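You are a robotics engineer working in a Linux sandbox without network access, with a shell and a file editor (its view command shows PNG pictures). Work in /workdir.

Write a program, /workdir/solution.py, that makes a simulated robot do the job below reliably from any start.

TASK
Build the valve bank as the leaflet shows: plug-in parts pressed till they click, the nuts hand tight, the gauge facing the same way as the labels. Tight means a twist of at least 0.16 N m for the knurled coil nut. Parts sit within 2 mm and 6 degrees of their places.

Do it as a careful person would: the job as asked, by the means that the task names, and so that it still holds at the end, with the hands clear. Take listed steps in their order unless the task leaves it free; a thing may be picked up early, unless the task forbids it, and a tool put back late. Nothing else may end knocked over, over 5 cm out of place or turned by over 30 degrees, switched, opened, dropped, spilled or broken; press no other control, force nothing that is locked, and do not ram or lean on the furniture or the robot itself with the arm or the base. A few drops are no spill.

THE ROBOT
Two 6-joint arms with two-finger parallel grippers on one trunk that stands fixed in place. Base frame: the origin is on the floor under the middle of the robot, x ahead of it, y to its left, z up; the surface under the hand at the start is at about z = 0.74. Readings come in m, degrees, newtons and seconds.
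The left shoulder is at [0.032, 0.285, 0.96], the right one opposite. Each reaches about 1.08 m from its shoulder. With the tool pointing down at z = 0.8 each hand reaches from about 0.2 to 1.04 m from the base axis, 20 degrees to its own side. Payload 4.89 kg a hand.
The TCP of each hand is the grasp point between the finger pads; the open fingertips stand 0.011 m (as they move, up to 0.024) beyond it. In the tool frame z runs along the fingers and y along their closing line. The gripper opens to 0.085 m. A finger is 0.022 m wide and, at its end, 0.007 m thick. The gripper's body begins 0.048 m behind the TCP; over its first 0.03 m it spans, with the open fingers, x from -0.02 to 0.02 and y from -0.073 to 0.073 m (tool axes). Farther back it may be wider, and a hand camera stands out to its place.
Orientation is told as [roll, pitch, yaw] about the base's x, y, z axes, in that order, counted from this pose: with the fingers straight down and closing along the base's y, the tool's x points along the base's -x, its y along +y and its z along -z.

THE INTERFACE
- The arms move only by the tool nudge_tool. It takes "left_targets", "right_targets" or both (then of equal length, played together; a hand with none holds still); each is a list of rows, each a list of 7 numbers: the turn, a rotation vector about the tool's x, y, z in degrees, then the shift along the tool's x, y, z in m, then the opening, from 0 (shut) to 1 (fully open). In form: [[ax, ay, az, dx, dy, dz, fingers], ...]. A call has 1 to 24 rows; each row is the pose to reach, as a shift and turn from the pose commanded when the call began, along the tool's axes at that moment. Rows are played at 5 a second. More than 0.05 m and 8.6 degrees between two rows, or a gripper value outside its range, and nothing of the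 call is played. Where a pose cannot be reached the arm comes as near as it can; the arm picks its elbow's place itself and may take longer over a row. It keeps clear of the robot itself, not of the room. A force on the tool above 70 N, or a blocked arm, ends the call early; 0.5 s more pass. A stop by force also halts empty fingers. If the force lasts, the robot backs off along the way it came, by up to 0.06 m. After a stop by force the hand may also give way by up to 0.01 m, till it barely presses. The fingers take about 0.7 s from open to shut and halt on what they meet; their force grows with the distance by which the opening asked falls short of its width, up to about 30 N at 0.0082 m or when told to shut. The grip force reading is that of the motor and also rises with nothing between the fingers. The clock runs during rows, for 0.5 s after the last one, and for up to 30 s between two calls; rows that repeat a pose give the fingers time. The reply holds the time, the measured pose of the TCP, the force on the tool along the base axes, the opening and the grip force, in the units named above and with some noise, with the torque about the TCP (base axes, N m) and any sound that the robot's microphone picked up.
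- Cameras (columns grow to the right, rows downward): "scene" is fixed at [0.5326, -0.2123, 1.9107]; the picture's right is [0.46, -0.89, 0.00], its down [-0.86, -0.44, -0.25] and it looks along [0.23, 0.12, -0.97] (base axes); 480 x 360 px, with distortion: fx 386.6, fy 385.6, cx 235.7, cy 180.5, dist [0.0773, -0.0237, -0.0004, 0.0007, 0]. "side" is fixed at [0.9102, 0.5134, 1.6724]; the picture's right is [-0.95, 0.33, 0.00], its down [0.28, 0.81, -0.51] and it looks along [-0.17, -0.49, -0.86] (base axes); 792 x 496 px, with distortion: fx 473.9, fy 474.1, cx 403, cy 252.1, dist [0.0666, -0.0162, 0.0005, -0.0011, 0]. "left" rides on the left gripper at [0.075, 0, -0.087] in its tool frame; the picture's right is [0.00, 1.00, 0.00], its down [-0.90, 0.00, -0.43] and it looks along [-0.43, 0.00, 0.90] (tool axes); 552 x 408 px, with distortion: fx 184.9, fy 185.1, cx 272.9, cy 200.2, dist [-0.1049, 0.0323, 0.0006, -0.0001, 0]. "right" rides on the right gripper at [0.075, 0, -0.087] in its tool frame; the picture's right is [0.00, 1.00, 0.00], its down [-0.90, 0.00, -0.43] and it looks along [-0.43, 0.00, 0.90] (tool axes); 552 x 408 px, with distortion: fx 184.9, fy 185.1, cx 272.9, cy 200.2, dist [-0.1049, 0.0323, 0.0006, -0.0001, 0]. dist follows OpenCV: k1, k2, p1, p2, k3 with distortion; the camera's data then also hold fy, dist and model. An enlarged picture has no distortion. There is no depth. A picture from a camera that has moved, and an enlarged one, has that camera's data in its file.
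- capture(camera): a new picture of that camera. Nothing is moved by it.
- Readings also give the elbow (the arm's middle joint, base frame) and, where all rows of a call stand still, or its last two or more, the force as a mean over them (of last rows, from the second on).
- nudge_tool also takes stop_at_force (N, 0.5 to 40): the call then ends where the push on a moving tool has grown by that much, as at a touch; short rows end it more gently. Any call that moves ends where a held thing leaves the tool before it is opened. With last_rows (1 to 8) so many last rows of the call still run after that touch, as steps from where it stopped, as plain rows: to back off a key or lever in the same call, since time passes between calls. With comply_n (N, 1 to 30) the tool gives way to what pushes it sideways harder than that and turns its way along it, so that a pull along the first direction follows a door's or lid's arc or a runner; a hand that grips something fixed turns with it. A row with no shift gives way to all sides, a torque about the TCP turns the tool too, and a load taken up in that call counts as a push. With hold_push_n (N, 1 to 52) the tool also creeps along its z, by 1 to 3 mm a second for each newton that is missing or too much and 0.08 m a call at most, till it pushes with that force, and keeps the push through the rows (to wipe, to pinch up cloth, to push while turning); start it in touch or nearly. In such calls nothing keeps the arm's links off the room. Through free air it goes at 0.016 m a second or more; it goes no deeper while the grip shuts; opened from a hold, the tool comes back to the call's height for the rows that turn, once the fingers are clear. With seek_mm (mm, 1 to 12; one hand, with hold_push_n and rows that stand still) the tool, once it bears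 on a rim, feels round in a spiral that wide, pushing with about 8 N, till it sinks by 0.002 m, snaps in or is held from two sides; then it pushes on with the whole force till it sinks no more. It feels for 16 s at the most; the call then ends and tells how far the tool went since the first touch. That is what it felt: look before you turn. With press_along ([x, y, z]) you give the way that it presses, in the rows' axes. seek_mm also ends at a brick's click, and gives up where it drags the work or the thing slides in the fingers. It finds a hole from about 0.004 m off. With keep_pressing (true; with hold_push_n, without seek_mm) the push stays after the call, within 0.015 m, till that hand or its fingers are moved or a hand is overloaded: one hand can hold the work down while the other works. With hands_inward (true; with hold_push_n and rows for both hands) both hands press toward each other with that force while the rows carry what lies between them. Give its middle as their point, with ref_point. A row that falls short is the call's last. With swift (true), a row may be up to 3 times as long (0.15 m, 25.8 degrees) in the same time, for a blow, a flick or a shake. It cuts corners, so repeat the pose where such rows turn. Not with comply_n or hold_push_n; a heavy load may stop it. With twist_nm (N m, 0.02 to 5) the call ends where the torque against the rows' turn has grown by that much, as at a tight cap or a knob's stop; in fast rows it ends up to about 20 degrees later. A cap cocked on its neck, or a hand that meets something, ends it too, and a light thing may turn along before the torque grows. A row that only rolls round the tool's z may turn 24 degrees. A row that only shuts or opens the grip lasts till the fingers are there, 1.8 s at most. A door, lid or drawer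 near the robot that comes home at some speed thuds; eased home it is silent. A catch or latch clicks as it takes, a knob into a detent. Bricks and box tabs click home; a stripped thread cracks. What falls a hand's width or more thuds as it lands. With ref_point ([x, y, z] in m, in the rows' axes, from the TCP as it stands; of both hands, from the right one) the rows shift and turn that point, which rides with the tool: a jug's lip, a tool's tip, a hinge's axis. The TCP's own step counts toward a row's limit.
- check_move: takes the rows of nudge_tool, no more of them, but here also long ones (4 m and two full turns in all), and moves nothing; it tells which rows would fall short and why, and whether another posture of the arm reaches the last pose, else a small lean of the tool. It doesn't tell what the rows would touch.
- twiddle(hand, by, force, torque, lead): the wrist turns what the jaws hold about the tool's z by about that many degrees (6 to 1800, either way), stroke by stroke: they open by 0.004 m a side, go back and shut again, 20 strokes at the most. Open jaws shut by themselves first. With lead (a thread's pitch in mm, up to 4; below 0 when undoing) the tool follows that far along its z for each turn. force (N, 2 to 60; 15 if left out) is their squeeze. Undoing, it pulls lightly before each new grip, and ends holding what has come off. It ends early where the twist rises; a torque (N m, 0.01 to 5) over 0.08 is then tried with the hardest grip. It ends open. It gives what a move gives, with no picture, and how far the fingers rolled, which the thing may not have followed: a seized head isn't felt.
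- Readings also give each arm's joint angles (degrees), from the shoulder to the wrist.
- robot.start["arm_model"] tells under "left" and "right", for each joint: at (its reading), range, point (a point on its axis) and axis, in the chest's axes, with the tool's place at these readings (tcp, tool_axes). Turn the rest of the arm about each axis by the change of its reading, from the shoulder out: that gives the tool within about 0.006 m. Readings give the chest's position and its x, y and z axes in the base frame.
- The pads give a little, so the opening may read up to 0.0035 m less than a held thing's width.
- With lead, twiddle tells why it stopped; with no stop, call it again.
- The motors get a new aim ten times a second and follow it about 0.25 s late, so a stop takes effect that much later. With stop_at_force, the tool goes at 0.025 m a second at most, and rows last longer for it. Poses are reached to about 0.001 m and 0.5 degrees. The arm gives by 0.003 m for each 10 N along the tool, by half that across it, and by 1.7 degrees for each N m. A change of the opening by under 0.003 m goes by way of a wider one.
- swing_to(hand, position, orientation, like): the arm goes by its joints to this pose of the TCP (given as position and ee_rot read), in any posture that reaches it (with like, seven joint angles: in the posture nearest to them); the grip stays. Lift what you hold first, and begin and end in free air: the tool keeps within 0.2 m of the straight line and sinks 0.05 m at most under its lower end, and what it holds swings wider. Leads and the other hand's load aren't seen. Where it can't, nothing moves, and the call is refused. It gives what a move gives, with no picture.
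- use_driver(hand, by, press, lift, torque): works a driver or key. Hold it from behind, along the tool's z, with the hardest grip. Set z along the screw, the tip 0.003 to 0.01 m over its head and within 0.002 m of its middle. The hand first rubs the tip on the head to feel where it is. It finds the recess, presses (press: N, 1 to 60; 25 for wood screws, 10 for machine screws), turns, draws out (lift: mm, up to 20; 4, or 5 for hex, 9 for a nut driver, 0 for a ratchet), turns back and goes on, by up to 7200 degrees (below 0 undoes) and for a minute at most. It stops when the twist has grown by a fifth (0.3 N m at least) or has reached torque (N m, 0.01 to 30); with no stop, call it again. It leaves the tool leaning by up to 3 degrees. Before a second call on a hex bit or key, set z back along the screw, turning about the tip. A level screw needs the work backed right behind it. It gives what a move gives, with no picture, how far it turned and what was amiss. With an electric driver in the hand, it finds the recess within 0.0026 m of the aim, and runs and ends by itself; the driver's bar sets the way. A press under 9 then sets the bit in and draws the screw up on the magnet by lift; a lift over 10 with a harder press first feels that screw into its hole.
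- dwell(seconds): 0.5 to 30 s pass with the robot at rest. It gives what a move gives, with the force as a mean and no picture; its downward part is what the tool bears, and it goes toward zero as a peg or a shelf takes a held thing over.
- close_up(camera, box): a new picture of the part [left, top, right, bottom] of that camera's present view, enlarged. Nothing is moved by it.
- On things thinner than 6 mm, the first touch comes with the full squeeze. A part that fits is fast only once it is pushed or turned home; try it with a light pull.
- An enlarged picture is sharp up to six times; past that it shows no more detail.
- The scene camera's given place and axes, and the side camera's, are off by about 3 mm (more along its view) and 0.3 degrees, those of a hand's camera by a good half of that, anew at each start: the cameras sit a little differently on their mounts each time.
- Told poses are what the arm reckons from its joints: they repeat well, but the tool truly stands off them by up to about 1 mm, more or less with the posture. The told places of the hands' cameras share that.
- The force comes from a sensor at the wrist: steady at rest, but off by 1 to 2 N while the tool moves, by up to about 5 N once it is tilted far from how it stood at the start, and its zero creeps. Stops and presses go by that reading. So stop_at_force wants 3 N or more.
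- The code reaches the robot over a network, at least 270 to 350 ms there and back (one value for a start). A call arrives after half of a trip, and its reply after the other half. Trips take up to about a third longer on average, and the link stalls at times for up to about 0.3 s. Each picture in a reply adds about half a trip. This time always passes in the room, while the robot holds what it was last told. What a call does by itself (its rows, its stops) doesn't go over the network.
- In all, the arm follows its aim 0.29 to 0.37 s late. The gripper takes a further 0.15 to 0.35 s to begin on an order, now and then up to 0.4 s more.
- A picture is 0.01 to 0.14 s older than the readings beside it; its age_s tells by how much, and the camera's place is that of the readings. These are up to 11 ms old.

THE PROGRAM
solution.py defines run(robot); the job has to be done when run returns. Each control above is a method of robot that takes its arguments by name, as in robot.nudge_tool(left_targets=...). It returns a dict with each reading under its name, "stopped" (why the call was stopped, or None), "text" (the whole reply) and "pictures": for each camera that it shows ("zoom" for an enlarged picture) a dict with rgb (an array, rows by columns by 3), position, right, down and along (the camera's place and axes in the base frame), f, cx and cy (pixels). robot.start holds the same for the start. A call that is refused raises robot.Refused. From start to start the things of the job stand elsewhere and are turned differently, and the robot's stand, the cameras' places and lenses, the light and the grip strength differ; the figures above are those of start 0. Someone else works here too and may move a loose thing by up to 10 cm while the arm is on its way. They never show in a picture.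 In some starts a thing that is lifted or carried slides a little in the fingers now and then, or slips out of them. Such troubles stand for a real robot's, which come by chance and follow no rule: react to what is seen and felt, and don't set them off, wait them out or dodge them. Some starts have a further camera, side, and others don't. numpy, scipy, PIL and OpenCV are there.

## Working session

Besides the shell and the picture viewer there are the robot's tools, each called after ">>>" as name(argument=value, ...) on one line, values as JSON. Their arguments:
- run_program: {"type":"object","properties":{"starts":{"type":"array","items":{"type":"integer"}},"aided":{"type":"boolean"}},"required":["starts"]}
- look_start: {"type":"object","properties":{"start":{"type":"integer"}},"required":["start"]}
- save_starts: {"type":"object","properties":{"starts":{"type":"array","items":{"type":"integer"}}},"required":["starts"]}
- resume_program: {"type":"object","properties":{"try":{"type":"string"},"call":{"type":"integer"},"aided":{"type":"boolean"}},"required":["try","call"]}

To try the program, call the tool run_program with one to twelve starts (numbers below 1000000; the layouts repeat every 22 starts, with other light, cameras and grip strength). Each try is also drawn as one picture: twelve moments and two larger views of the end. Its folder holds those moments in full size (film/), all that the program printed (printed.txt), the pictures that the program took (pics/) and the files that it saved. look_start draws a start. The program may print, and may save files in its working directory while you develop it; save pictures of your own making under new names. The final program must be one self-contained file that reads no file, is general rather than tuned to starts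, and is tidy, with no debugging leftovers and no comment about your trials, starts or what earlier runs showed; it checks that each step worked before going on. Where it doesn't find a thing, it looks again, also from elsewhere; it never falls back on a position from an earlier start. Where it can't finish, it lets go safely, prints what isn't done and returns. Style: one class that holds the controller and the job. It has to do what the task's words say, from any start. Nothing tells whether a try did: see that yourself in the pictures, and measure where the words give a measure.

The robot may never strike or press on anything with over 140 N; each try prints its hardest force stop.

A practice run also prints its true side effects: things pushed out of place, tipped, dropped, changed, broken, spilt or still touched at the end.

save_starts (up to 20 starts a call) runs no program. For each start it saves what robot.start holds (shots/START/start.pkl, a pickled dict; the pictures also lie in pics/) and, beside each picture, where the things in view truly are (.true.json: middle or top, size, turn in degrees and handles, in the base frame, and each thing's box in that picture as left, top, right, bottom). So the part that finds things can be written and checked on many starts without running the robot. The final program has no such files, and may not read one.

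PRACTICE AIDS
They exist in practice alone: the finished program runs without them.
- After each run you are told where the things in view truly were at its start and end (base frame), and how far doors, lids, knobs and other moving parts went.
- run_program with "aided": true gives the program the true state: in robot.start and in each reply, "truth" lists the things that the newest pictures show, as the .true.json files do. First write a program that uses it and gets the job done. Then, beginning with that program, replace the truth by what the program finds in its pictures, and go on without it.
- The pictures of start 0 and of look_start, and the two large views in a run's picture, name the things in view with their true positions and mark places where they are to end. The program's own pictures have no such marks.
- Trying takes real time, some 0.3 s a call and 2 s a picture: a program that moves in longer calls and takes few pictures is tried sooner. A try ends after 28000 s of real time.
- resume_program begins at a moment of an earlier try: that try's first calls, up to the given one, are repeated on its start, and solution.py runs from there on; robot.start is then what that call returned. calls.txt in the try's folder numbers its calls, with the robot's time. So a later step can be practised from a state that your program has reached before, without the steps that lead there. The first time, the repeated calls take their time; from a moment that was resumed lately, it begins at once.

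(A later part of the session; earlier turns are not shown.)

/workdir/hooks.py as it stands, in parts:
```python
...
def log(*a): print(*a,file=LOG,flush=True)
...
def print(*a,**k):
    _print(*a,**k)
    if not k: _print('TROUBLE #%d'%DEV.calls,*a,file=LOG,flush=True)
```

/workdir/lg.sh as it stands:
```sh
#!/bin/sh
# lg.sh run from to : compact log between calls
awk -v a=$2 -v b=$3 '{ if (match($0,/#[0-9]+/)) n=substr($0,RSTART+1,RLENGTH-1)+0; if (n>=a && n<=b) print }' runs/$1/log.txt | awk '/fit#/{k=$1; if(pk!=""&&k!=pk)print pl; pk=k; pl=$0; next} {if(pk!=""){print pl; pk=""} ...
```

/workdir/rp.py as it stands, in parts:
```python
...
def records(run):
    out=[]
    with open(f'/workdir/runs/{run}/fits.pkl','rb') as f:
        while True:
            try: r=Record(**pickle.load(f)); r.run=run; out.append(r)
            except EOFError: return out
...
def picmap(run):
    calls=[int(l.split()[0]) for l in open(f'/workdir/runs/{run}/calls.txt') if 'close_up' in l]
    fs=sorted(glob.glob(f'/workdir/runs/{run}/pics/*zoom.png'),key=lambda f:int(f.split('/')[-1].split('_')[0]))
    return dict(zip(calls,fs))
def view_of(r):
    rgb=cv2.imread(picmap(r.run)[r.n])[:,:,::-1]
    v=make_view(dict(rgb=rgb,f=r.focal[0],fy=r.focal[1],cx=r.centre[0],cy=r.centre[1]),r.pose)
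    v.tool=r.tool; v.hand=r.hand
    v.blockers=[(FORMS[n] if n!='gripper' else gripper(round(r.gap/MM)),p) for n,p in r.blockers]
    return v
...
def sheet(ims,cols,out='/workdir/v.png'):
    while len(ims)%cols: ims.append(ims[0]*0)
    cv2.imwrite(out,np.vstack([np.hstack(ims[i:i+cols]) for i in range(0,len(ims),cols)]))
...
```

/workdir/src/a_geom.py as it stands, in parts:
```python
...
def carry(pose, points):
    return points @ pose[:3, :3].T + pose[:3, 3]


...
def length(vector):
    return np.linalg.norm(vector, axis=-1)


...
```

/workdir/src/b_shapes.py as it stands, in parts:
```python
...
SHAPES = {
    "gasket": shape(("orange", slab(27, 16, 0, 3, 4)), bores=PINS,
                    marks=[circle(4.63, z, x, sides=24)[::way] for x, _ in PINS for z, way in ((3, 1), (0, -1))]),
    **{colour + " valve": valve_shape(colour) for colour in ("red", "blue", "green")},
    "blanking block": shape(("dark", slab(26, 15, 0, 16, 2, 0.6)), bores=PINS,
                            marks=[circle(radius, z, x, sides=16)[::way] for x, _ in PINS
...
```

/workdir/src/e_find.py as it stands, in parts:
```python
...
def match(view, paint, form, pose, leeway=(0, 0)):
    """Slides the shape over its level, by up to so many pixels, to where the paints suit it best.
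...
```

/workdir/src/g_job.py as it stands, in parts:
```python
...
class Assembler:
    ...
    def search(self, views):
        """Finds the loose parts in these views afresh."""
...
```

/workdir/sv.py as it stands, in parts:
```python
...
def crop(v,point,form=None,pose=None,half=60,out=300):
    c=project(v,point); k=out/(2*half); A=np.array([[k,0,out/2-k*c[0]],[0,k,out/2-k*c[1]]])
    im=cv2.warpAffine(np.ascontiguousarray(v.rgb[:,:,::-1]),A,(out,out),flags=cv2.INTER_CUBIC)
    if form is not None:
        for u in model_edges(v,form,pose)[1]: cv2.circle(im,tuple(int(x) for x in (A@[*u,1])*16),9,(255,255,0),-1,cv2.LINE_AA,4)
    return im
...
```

```bash
cd /workdir; ./lg.sh 021_start48 660 775 190 | grep -v 'fit#' | sed 's/<secure//; s/<install//' | cut -c1-190 | head -150
```

```text
 #660 1501s move<settle<enter r [840.7 -145.3 866.6] [0. -44. 15.2] F [-0.6 1.2 1.6] Tz -0.12 gap 25.9 39.8 
 #661 1502s move<settle<enter r [841.3 -143.3 866.9] [0. -44. 14.9] F [-0.4 1.1 1.4] Tz -0.11 gap 25.9 39.9 
 #662 1504s lower<feel_down<enter r [840.9 -144.9 860.7] [0. -44. 15.2] F [-0.9 1.1 1.2] Tz -0.09 gap 25.9 40.2 
 #663 1508s install<advance<complete r [847.6 -133.4 853.2] [0.1 -43.9 -75. ] F [0.8 0. 2.5] Tz -0.1 gap 25.9 40.0 
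 #664 1510s fingers<let_go r [847.8 -133.4 852.3] [-0.6 -44. -74.5] F [0.9 0.3 -0.3] Tz -0.14 gap 35.8 0.2 
 #665 1511s rise<let_go r [847.7 -133.6 897.1] [-0.6 -44. -74.5] F [1.7 -0.4 -0.3] Tz -0.2 gap 35.8 0.0 
 #666 1517s travel<screw_down r [849.6 -140.2 880.8] [-2.2 4.6 81.3] F [0.9 0.5 0.7] Tz 0.01 gap 35.8 0.0 
 #667 1519s travel<screw_down r [849.9 -141. 878.5] [-0.3 0.1 103.2] F [0.6 0.7 1.2] Tz 0.01 gap 35.8 0.1 
 #669 1522s lower<screw_down r [850.3 -141.7 855.9] [-0.3 0.1 103.2] F [0.7 0.6 1.1] Tz 0.02 gap 35.5 0.1 
 #670 1524s fingers<screw_down r [850.3 -141.7 855.8] [0.2 0.2 103.2] F [0.5 0.2 1. ] Tz 0.03 gap 25.9 40.0 
 #671 1529s screw_down r [849.8 -142.1 855.4] [0.3 0.3 -73.1] F [1.7 0.4 1.6] Tz 0.03 gap 25.9 39.7 
 twist 0.031
 #672 1531s fingers<screw_down r [849.8 -142.1 855.4] [0.3 0.3 -73.1] F [0.6 0.5 0.9] Tz 0.02 gap 35.8 0.2 
 twist 0.020
 #673 1536s screw_down r [849.2 -142. 855.7] [0.1 0.2 103. ] F [0.4 0.7 0.8] Tz 0.02 gap 35.8 0.1 
 #674 1538s fingers<screw_down r [849.4 -141.9 855.8] [0. 0.2 103. ] F [1. 0.8 1. ] Tz 0.01 gap 25.6 40.3 
 #675 1544s screw_down r [849.5 -141.7 855.8] [0.1 0.1 -73.1] F [2.7 1.4 3.8] Tz 0.03 gap 25.6 39.5 
 twist 0.030
 #676 1546s fingers<screw_down r [849.7 -141.7 854.8] [0.1 0.1 -73.1] F [0.9 0.6 0.9] Tz 0.02 gap 35.8 0.0 
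 twist 0.020
 #677 1551s screw_down r [850. -141.9 855.2] [0. 0. 103.2] F [0.6 0.6 0.8] Tz 0.02 gap 35.8 0.2 
 #678 1553s fingers<screw_down r [850. -141.9 855.2] [0. 0. 103.2] F [0.9 0.5 1.1] Tz 0.02 gap 25.6 40.1 
 #679 1558s screw_down r [849.8 -142.1 855.3] [-0.1 0.1 -72.9] F [1. 0.6 0.9] Tz 0.02 gap 25.6 40.0 
 twist 0.021
 #680 1560s fingers<screw_down r [849.9 -142.1 855.4] [-0.1 0.1 -72.8] F [0.9 0.5 1.3] Tz 0.03 gap 35.8 0.1 
 twist 0.031
 #681 1565s screw_down r [849.1 -141.6 855.2] [0.1 0. 102.9] F [0.8 0.5 0.8] Tz 0.02 gap 35.8 0.0 
 #682 1566s move<settle<screw_down r [849.1 -141.6 855.2] [0.1 0. 102.8] F [0.8 0.7 0.7] Tz 0.02 gap 35.8 0.0 
 #683 1568s move<settle<screw_down r [850.5 -141.9 856.2] [0.1 0. 103.3] F [0.4 0.8 1.3] Tz 0.02 gap 35.8 0.0 
 #684 1569s move<settle<screw_down r [849.3 -142.5 855.1] [-0.4 -0.1 103.3] F [0.9 0.8 0.9] Tz 0.03 gap 35.8 0.1 
 #685 1570s fingers<screw_down r [849.5 -142.4 855.2] [-0.4 -0.1 103.3] F [0.8 0.8 0.8] Tz 0.03 gap 25.9 40.0 
 #686 1576s screw_down r [850.3 -141.4 855.3] [-0.1 0.1 -73. ] F [0.8 0.2 1.1] Tz 0.02 gap 25.9 40.1 
 twist 0.020
 #687 1577s fingers<screw_down r [850.3 -141.4 855.3] [-0.1 0.1 -73. ] F [0.6 0.7 1.1] Tz 0.03 gap 35.5 0.0 
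 twist 0.030
 #688 1583s screw_down r [849.7 -141.7 855.1] [0.1 0. 102.9] F [0.7 0.5 1. ] Tz 0.02 gap 35.5 0.1 
 #689 1585s fingers<screw_down r [849.8 -141.7 855.3] [0.1 0. 102.9] F [0.9 0.3 1. ] Tz 0.01 gap 25.9 39.8 
 #690 1590s screw_down r [849.5 -141.7 855.3] [0. 0.1 -72.6] F [0.8 0.8 1. ] Tz 0.02 gap 25.9 39.7 
 twist 0.020
 #691 1592s fingers<screw_down r [849.6 -141.8 855.3] [0. 0.1 -72.6] F [0.7 0.6 1.1] Tz 0.03 gap 35.5 0.2 
 twist 0.030
 #692 1597s screw_down r [849.5 -141.9 855.2] [-0.2 0.1 102.8] F [0.2 0.2 0.6] Tz 0.01 gap 35.5 0.1 
 #693 1599s fingers<screw_down r [849.5 -142. 855.1] [-0.2 0.1 102.9] F [0.7 0.5 0.4] Tz 0.01 gap 25.9 40.5 
 #694 1604s screw_down r [849.9 -142. 855.2] [-0.1 0.1 -72.9] F [0.6 0.3 1.1] Tz 0.02 gap 25.9 40.2 
 twist 0.020
 #695 1606s fingers<screw_down r [849.9 -142. 855.3] [-0.1 0.1 -73. ] F [0.7 0.7 0.8] Tz 0.03 gap 35.5 0.2 
 twist 0.030
 #696 1611s screw_down r [850. -141.9 855.5] [0.1 0. 103.1] F [0.3 0.3 1.2] Tz 0.02 gap 35.5 0.0 
 #697 1613s fingers<screw_down r [850. -141.9 855.5] [0.1 0. 103. ] F [0.6 0.4 1.3] Tz 0.01 gap 25.9 40.0 
 #698 1618s screw_down r [849.6 -141.5 855.5] [0.1 -0.1 -72.9] F [0.8 0.3 3.9] Tz 0.04 gap 25.9 40.2 
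 twist 0.040
 #699 1620s fingers<screw_down r [849.4 -141.6 854.7] [0.1 -0.1 -73. ] F [0.4 0.7 1. ] Tz 0.03 gap 35.5 0.1 
 twist 0.030
 #700 1625s screw_down r [849.9 -142.2 855.5] [0. -0.1 103.2] F [0.5 0.7 0.5] Tz 0.02 gap 35.5 0.0 
 #701 1627s fingers<screw_down r [850. -142.6 855.5] [0. -0.1 103.1] F [0.5 0.8 0.5] Tz 0.03 gap 25.9 39.5 
 #702 1632s screw_down r [849.9 -141.4 855.7] [0.1 -0.3 -72.7] F [0.9 -0.1 3.6] Tz 0.03 gap 25.9 39.5 
 twist 0.030
 #703 1634s fingers<screw_down r [849.3 -141.6 854.9] [0.1 -0.3 -72.6] F [0.4 0.6 1. ] Tz 0.01 gap 35.5 0.0 
 twist 0.010
 #704 1639s screw_down r [849.6 -141.7 855.7] [0.3 -0.2 103. ] F [0.4 0.3 1.3] Tz 0.02 gap 35.5 0.2 
 #705 1641s fingers<screw_down r [849.7 -141.7 855.9] [0.2 -0.2 103. ] F [0.7 0.6 1.7] Tz 0.02 gap 25.9 39.6 
 #706 1646s screw_down r [849.9 -142.2 855.8] [0.3 0. -73.1] F [1.4 0.9 4.3] Tz 0.03 gap 25.9 40.1 
 twist 0.031
 #707 1648s fingers<screw_down r [849.8 -142.2 854.7] [0.3 0.1 -73.1] F [0.1 0.6 1.4] Tz 0.04 gap 35.5 0.1 
 twist 0.040
 #708 1653s screw_down r [849.8 -141.6 855.4] [0.1 -0.1 103.1] F [0.4 0.4 1.2] Tz 0.02 gap 35.5 0.1 
 #709 1655s fingers<screw_down r [849.8 -141.6 855.4] [0.1 -0.1 103.1] F [0.3 0.5 1.3] Tz 0.03 gap 25.9 39.9 
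 #710 1660s screw_down r [849.9 -141.7 855.5] [-0.1 -0.1 -72.9] F [0.9 0.7 0.7] Tz 0.02 gap 25.9 39.9 
 twist 0.020
 #711 1662s fingers<screw_down r [850. -141.8 855.5] [-0.1 -0.1 -73. ] F [0.9 0.9 1. ] Tz 0.03 gap 35.5 0.2 
 twist 0.030
 #712 1667s screw_down r [849.5 -142.1 855.3] [-0.1 0. 103.3] F [0.5 0.7 1.1] Tz 0.02 gap 35.5 0.2 
 #713 1669s fingers<screw_down r [849.5 -142. 855.2] [-0.1 0. 103.3] F [0.7 0.5 0.9] Tz 0.02 gap 25.9 39.9 
 #714 1674s screw_down r [849.9 -142.1 855.2] [-0.1 -0.2 -72.9] F [0.7 0.7 0.8] Tz 0.03 gap 25.9 39.8 
 twist 0.030
 #715 1676s fingers<screw_down r [849.8 -141.6 855.2] [-0.1 -0.2 -72.8] F [0.9 0.5 0.4] Tz 0.02 gap 35.8 0.0 
 twist 0.020
 #716 1681s screw_down r [849.8 -141.6 855.3] [-0.2 -0.2 102.9] F [0.8 0.7 1.1] Tz 0.01 gap 35.8 0.1 
 #717 1683s fingers<screw_down r [849.9 -141.7 855.5] [-0.2 -0.2 102.9] F [0.3 0.1 1.4] Tz 0.02 gap 25.9 39.8 
 #718 1688s screw_down r [849.6 -142. 855.6] [0.1 0. -73.1] F [1.2 1. 4. ] Tz 0.04 gap 25.9 39.9 
 twist 0.040
 #719 1690s fingers<screw_down r [849.5 -142.1 854.4] [0.1 0. -73.2] F [0.7 0.8 0.6] Tz 0.03 gap 35.5 0.0 
 twist 0.030
 #720 1695s screw_down r [849.8 -142.2 855.9] [0.1 0. 103.2] F [0.4 1.2 1.5] Tz 0.02 gap 35.5 0.0 
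 #721 1697s fingers<screw_down r [849.8 -142.2 856. ] [0. 0. 103.1] F [0.3 1. 1.3] Tz 0.02 gap 25.9 39.6 
 #722 1703s screw_down r [849.5 -141.5 856.3] [0. 0. -73.] F [0.9 0.8 4.3] Tz 0.03 gap 25.9 39.8 
 twist 0.030
 #723 1704s fingers<screw_down r [849.3 -141.6 854.8] [0. 0. -72.8] F [0.8 0.6 1.3] Tz 0.02 gap 35.8 0.1 
 twist 0.020
 #724 1710s screw_down r [850.1 -141.5 855.6] [0.2 -0.1 103.2] F [0.4 1. 0.8] Tz 0.03 gap 35.8 0.0 
 #725 1711s fingers<screw_down r [850.1 -141.5 855.5] [0.2 -0.1 103.2] F [0.2 0.8 0.9] Tz 0.03 gap 25.9 39.6 
 #726 1716s screw_down r [849.8 -141.9 855.6] [0. -0.1 -72.9] F [0.7 0.9 0.9] Tz 0.03 gap 25.9 39.8 
 twist 0.030
 #727 1718s fingers<screw_down r [849.8 -142. 855.6] [0. -0.1 -72.9] F [0.9 0.6 0.7] Tz 0.02 gap 35.8 0.0 
 twist 0.020
 #728 1724s screw_down r [850. -142.3 855. ] [-0.2 -0.4 102.9] F [0.3 0.1 1.4] Tz 0.01 gap 35.8 0.1 
 #729 1725s move<settle<screw_down r [849.5 -141.6 856.1] [-0.2 0.2 102.9] F [0.1 0.5 1.2] Tz 0.01 gap 35.8 0.0 
 #730 1726s fingers<screw_down r [849.7 -141.9 855.7] [0.3 0.3 102.9] F [0.9 0.6 0.8] Tz 0.03 gap 25.9 39.6 
 #731 1732s screw_down r [849.8 -141.7 855.6] [0.1 0. -73. ] F [0.4 0.9 4.1] Tz 0.03 gap 25.9 39.8 
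 twist 0.030
 #732 1733s fingers<screw_down r [849.6 -141.8 854.8] [0.1 0. -72.6] F [0.4 0.6 1.3] Tz 0.03 gap 35.8 0.0 
 twist 0.030
 #733 1739s screw_down r [849.9 -141.8 855.4] [0. -0.1 102.8] F [0.6 0.7 0.8] Tz 0.02 gap 35.8 0.2 
 #734 1741s fingers<screw_down r [849.9 -141.8 855.5] [0. -0.1 102.8] F [0.5 0.5 1.1] Tz 0.02 gap 25.9 40.0 
 #735 1746s screw_down r [849.7 -142. 855.5] [0.1 -0.2 -72.6] F [0.8 0.5 3.1] Tz 0.03 gap 25.9 39.9 
 twist 0.030
 #736 1748s fingers<screw_down r [849.5 -142. 854.9] [0.1 -0.2 -72.6] F [0.3 0.3 0.8] Tz 0.03 gap 35.5 0.0 
 twist 0.030
 #737 1753s screw_down r [849.8 -141.8 855.8] [0. -0.2 102.8] F [0.7 0.9 1.1] Tz 0.04 gap 35.5 0.0 
 #738 1755s fingers<screw_down r [849.8 -141.7 855.8] [0. -0.2 102.9] F [0.7 0.8 1. ] Tz 0.02 gap 25.9 40.5 
 #739 1760s screw_down r [850. -142. 855.9] [0.3 -0.1 -73.2] F [1. 0.4 3.9] Tz 0.04 gap 25.9 39.5 
 twist 0.041
 #740 1762s fingers<screw_down r [849.6 -142.2 854.7] [0.2 -0.1 -73. ] F [0.5 0.6 1.1] Tz 0.04 gap 35.5 0.0 
 twist 0.040
 #741 1767s screw_down r [849.7 -141.3 855.3] [0.1 -0.2 103.1] F [0.3 0.5 0.6] Tz 0.02 gap 35.5 0.0 
 #742 1769s fingers<screw_down r [849.7 -141.3 855.4] [0.1 -0.2 103.1] F [0. 0.6 0.7] Tz 0.03 gap 25.6 39.6 
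 #743 1774s screw_down r [850.3 -142. 855.9] [-0.2 0.1 -72.8] F [0.8 0.9 1. ] Tz 0.03 gap 25.6 40.4 
 twist 0.031
 #744 1776s fingers<screw_down r [850.3 -142. 855.9] [-0.2 0.1 -72.7] F [0.5 0.7 0.9] Tz 0.03 gap 35.5 0.1 
 twist 0.031
 #745 1781s screw_down r [849.5 -141.8 855.3] [-0.2 0. 103. ] F [0.8 0.7 1.3] Tz 0.02 gap 35.5 0.0 
 #746 1783s fingers<screw_down r [849.5 -141.8 855.3] [-0.2 0. 102.9] F [1.2 0.6 1. ] Tz 0.02 gap 25.9 39.4 
 #747 1788s screw_down r [849.7 -141.8 855.3] [-0.1 -0.2 -73.2] F [0.1 0.3 3.4] Tz 0.04 gap 25.9 39.7 
 twist 0.040
 #748 1790s fingers<screw_down r [849.6 -141.8 854.8] [-0.1 -0.2 -72.8] F [0.8 0.7 0.9] Tz 0.02 gap 36.5 0.0 
 twist 0.020
 #749 1795s screw_down r [849.7 -141.9 855.4] [0. -0.3 103. ] F [0.9 0.8 0.8] Tz 0.03 gap 36.5 0.1 
 #750 1797s fingers<screw_down r [849.7 -141.9 855.4] [0. -0.3 102.9] F [0.9 0.8 0.7] Tz 0.03 gap 25.9 40.3 
 #751 1802s screw_down r [849.9 -142. 855.4] [0. -0.4 -72.9] F [0.6 1.1 1.3] Tz 0.03 gap 25.9 39.6 
 twist 0.030
 #752 1804s fingers<screw_down r [849.9 -142. 855.5] [0. -0.4 -72.9] F [0.6 0.9 1.1] Tz 0.02 gap 35.5 0.0 
 twist 0.020
 #753 1809s screw_down r [849.9 -141.5 854.9] [0. -0.3 103. ] F [0.5 0.7 0.9] Tz 0.02 gap 35.5 0.0 
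 #754 1810s move<settle<screw_down r [849.8 -141.8 855.9] [-0.1 0.2 102.9] F [0.3 0.7 0.8] Tz 0.03 gap 35.5 0.1 
 #755 1812s fingers<screw_down r [849.4 -142. 856.3] [-0.2 0.2 102.9] F [3.1 0.8 1.1] Tz 0.02 gap 25.9 40.1 
 #756 1817s screw_down r [850. -142.2 856.2] [0.2 0.2 -72.9] F [0.9 -0.1 6.8] Tz 0.06 gap 25.9 40.0 
 twist 0.061
 #757 1820s fingers<screw_down r [849.9 -142.2 856.1] [0.2 0.2 -73.4] F [0.5 0.8 1.1] Tz 0.02 gap 35.5 0.2 
 twist 0.020
 #758 1825s screw_down r [849.7 -141.4 853.7] [0.1 0. 103.8] F [0.7 0.5 0.8] Tz 0.02 gap 35.5 0.0 
 #759 1826s move<settle<screw_down r [850. -142.1 855.8] [0.1 0. 103.2] F [0.7 0.7 0.7] Tz 0.02 gap 35.5 0.2 
 #760 1828s fingers<screw_down r [850. -142.1 855.8] [0.1 0. 103.2] F [0.7 0.8 0.9] Tz 0.01 gap 25.9 40.2 
 #761 1834s screw_down r [849.3 -141.4 855.8] [0. 0. -73.2] F [1.3 0.5 4.3] Tz 0.04 gap 25.9 40.1 
 twist 0.040
 #762 1835s fingers<screw_down r [849.3 -141.1 854.7] [0. 0. -73.2] F [0.5 0.3 0.8] Tz 0.03 gap 35.8 0.1 
 twist 0.030
 #763 1840s screw_down r [850.1 -142.6 855.4] [0.3 -0.1 103.1] F [0.4 0.5 0.7] Tz 0.04 gap 35.8 0.1 
 #764 1842s move<settle<screw_down r [849.5 -141.6 855.8] [-0.3 -0.2 103.1] F [0.4 0.5 1.3] Tz 0.04 gap 35.8 0.0 
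 #765 1843s fingers<screw_down r [849.5 -141.6 855.8] [-0.3 0.1 103.1] F [1.1 0.7 1.4] Tz 0.03 gap 25.9 39.9 
 #766 1849s screw_down r [849.5 -142.2 855.8] [0.1 -0.1 -73.2] F [0.9 0.2 3.7] Tz 0.04 gap 25.9 40.0 
```

```bash
cd /workdir && export OMP_NUM_THREADS=1 OPENBLAS_NUM_THREADS=1; cat > t13.py <<'EOF'
import re,glob
for f in sorted(glob.glob('/workdir/runs/0[12][0-9]_*/log.txt')):
    L=open(f).read().split('\n'); take=None; dropped=False; prev=None
    for l in L:
        if l.startswith('STEP'): dropped=False
        if 'slipped out' in l or l.startswith('ROOM'): dropped=True
        if l.startswith('TAKE'): take=l
        m=re.match(r'\s+#(\d+) \d+s (\S+) [lr] \[([^\]]*)\] \[([^\]]*)\] F \[([^\]]*)\]',l)
        if m:
            p=[float(x) for x in m[3].split()]; r=[float(x) for x in m[4].split()]
            if m[2].startswith('install<') and take and ' nut' in take:
                print(f.split('/')[-2],'#'+m[1],'drop' if dropped else '    ','dz %.1f'%(p[2]-prev[0][2]),'rot',prev[1][:2],re.search(r'#\d+',take)[0],re.search(r'tilt \S+',take)[0])
            prev=(p,r)
EOF
python3 t13.py
```

```text
016_start0 #381      dz -0.3 rot [-0.1, 0.1] #362 tilt 0>0
016_start0 #480      dz -0.2 rot [0.0, 0.1] #466 tilt 0>0
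016_start0 #581      dz -0.3 rot [0.0, 0.1] #561 tilt 0>0
016_start12 #302      dz -7.3 rot [-0.1, -0.9] #277 tilt 0>0
016_start12 #339      dz -11.5 rot [-0.1, 0.4] #319 tilt 0>0
016_start12 #370      dz -7.1 rot [0.1, -0.1] #354 tilt 0>0
016_start13 #439 drop dz -0.7 rot [0.0, -0.1] #423 tilt 0>0
016_start13 #549 drop dz -0.3 rot [0.0, 0.3] #518 tilt 0>0
016_start13 #678 drop dz 0.3 rot [0.1, -12.8] #642 tilt 12>12
016_start21 #313      dz -0.3 rot [-0.1, 0.0] #299 tilt 0>0
016_start21 #396      dz -0.1 rot [0.0, 0.3] #382 tilt 0>0
016_start21 #649      dz -0.3 rot [-0.1, -28.1] #627 tilt 28>28
016_start3 #327      dz -0.7 rot [-0.3, -11.8] #310 tilt 12>12
016_start3 #437      dz -0.4 rot [0.0, -11.9] #419 tilt 12>12
016_start3 #539      dz -0.6 rot [0.1, -6.1] #522 tilt 6>6
016_start5 #314 drop dz -0.4 rot [-0.1, -6.0] #295 tilt 6>6
016_start5 #489 drop dz 0.0 rot [-0.1, -15.0] #463 tilt 12>12
016_start5 #529 drop dz -0.3 rot [-0.3, -20.4] #513 tilt 20>20
017_start22 #331      dz -0.4 rot [-0.1, 0.4] #311 tilt 0>0
017_start22 #418      dz -0.4 rot [0.2, 0.0] #399 tilt 0>0
017_start22 #503      dz -0.5 rot [0.2, -0.2] #487 tilt 0>0
017_start35 #324      dz -0.3 rot [-0.2, -0.1] #307 tilt 0>0
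017_start35 #403      dz -0.4 rot [-0.3, 0.3] #389 tilt 0>0
017_start35 #479      dz -0.5 rot [-0.2, -12.3] #464 tilt 12>12
017_start43 #367      dz -1.1 rot [0.1, 0.0] #350 tilt 0>0
017_start43 #447      dz -0.3 rot [0.0, 0.0] #430 tilt 0>0
017_start43 #527      dz -1.2 rot [0.0, -28.1] #512 tilt 28>28
018_start29 #546      dz -0.2 rot [0.3, -0.3] #529 tilt 0>0
018_start29 #665 drop dz -7.8 rot [0.3, -2.0] #647 tilt 0>0
018_start29 #683      dz -0.5 rot [-0.1, 0.1] #667 tilt 0>0
019_start44 #1222 drop dz -0.8 rot [0.1, 0.0] #1206 tilt 0>0
019_start44 #1288 drop dz -8.8 rot [0.1, -10.9] #1269 tilt 21>12
019_start48 #452      dz -0.4 rot [0.0, 0.3] #437 tilt 0>0
019_start49 #536      dz -0.5 rot [0.0, -3.7] #516 tilt 5>6
019_start49 #660 drop dz -0.5 rot [-0.1, -10.4] #645 tilt 9>12
019_start49 #699      dz -1.2 rot [-0.1, 0.3] #679 tilt 0>0
019_start50 #547 drop dz -0.2 rot [0.2, -20.3] #527 tilt 20>20
019_start50 #693 drop dz -0.9 rot [-0.1, -11.6] #671 tilt 12>12
019_start50 #739 drop dz -1.5 rot [0.0, -6.0] #722 tilt 6>6
019_start52 #487      dz -0.4 rot [0.0, -11.7] #468 tilt 12>12
019_start52 #574      dz -0.3 rot [-0.1, -20.2] #560 tilt 20>20
019_start52 #606      dz -0.3 rot [0.0, -0.2] #591 tilt 0>0
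019_start53 #536 drop dz -0.3 rot [-0.3, -6.5] #518 tilt 6>6
019_start53 #621      dz -0.2 rot [-0.1, -19.9] #603 tilt 20>20
021_start48 #663 drop dz -7.5 rot [0.0, -44.0] #645 tilt 23>45
```

```bash
cd /workdir && export OMP_NUM_THREADS=1 OPENBLAS_NUM_THREADS=1; ./lg.sh 016_start12 296 312 150 | head -30; cat runs/016_start12/printed.txt | head; python3 - <<'EOF'
import sys; sys.path.insert(0,'/workdir')
from sv import *
ims=[]
for run,n,tag in [('018_start29',647,'BAD'),('019_start44',1269,'BAD'),('021_start48',645,'BAD'),('016_start12',277,'BAD'),('019_start50',527,'ok'),('019_start50',671,'ok'),('019_start49',645,'ok'),('019_start52',591,'ok')]:
    try:
        R=[r for r in records(run) if r.name=='nut' and n<r.n<n+20]
        pm=picmap(run)
        for r in (R[0],R[-1]):
            if r.n not in pm: r.n-=int(run=='021_start48')*0
            v=view_of(r); c=carry(r.got,SHAPES['nut'].middle); half=0.02*v.focal[0]/length(c-v.eye)
            im=crop(v,c,half=half,out=400); cv2.putText(im,'%s %s #%d'%(tag,run,r.n),(3,15),0,0.5,(0,0,255),2); ims.append(im)
    except Exception as e: print(run,repr(e))
sheet(ims,4)
EOF
```

```text
 #296 505s move<lower<feel_down r [848.9 -83.3 862.3] [-0.3 -0.4 14.9] F [0. 0.9 0.4] Tz 0.0 gap 25.9 22.1 STOP2 
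 #297 507s move<enter<install r [849. -83.2 879.6] [-0.3 -0.5 14.9] F [0.2 -0.4 1.3] Tz 0.02 gap 25.9 22.0 pop 
 fit#298 nut 0.91 [848.6 -83.2 851.8] d [-0.2 -0. -1.1] [-0. 0.2 -0. ]
SLIP nut [0.2 0. 1.1] [-0. 0.2 0. ]
 fit#299 manifold 0.97 [849.3 -170. 766.8] d [-0.9 1.2 -1.2] [-0. 0. 0.1]
 #300 510s move<enter<install r [849.3 -83.4 868. ] [0.2 -0.3 14.9] F [0.6 1.4 0.6] Tz 0.0 gap 25.9 21.7 
 #301 512s move<lower<feel_down r [849.6 -82.7 861.1] [-0.1 -0.9 14.9] F [0.6 0.5 0.8] Tz 0.0 gap 25.9 21.8 
 #302 515s install<advance<build r [849.7 -82.5 853.8] [-0.3 -1. -75. ] F [0.5 1. 1.2] Tz 0.01 gap 25.9 21.4 
 #303 517s fingers<let_go<install r [849.7 -82.5 853.9] [-0.3 -1. -74.9] F [0.8 1. 1.2] Tz 0.01 gap 38.1 0.0 
 #304 518s rise<let_go<install r [849.7 -82.6 898.3] [-0.2 -1. -74.9] F [0.1 1.3 -0.2] Tz -0.01 gap 38.1 0.1 
 #305 520s fingers<travel<screw_down r [849.6 -82.6 898.5] [-0.3 -1. -74.9] F [-0.4 1.4 0.3] Tz -0.01 gap 40.0 0.0 
 #306 526s travel<screw_down<secure r [849.3 -82.7 880.7] [-0.1 0.2 88. ] F [0.5 1.3 1.3] Tz 0.0 gap 36.0 0.1 
 #307 528s travel<screw_down<secure r [849.4 -83.3 878.8] [0.1 -0.2 102.9] F [0.4 1.3 0.5] Tz 0.0 gap 36.0 0.1 
 fit#308 manifold 0.81 [849. -169.9 766.5] d [0.9 -0.8 -1.5] [-0. -0. 0.1]
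 #309 531s move<lower<screw_down r [849.1 -82.6 854.5] [0. 0.2 102.9] F [0.2 0.2 0.5] Tz 0.01 gap 36.0 0.0 
 #310 533s fingers<screw_down<secure r [849.1 -82.4 854.5] [0. 0.2 102.9] F [0.4 0.7 0.8] Tz 0.01 gap 0.0 18.0 
TROUBLE #310 Step 12, nut: the nut isn't between the fingers
WITHDRAW
 #311 534s fingers<withdraw<build r [849.1 -82.4 854.5] [0. 0.2 102.9] F [0.1 1.1 0.5] Tz 0.01 gap 6.1 0.1 
 #312 536s rise<withdraw<build r [849. -82.7 899.2] [0. 0.2 102.9] F [0.2 1.2 0.6] Tz -0.01 gap 6.1 0.1 
Step 12, nut: the nut isn't between the fingers
Step 12, nut: the nut isn't between the fingers
Step 12, nut: the nut isn't between the fingers
Stopped: no nut is to be seen
Not done: nut, nut, nut, silencer, silencer, coupling, gauge
021_start48 KeyError(648)
```

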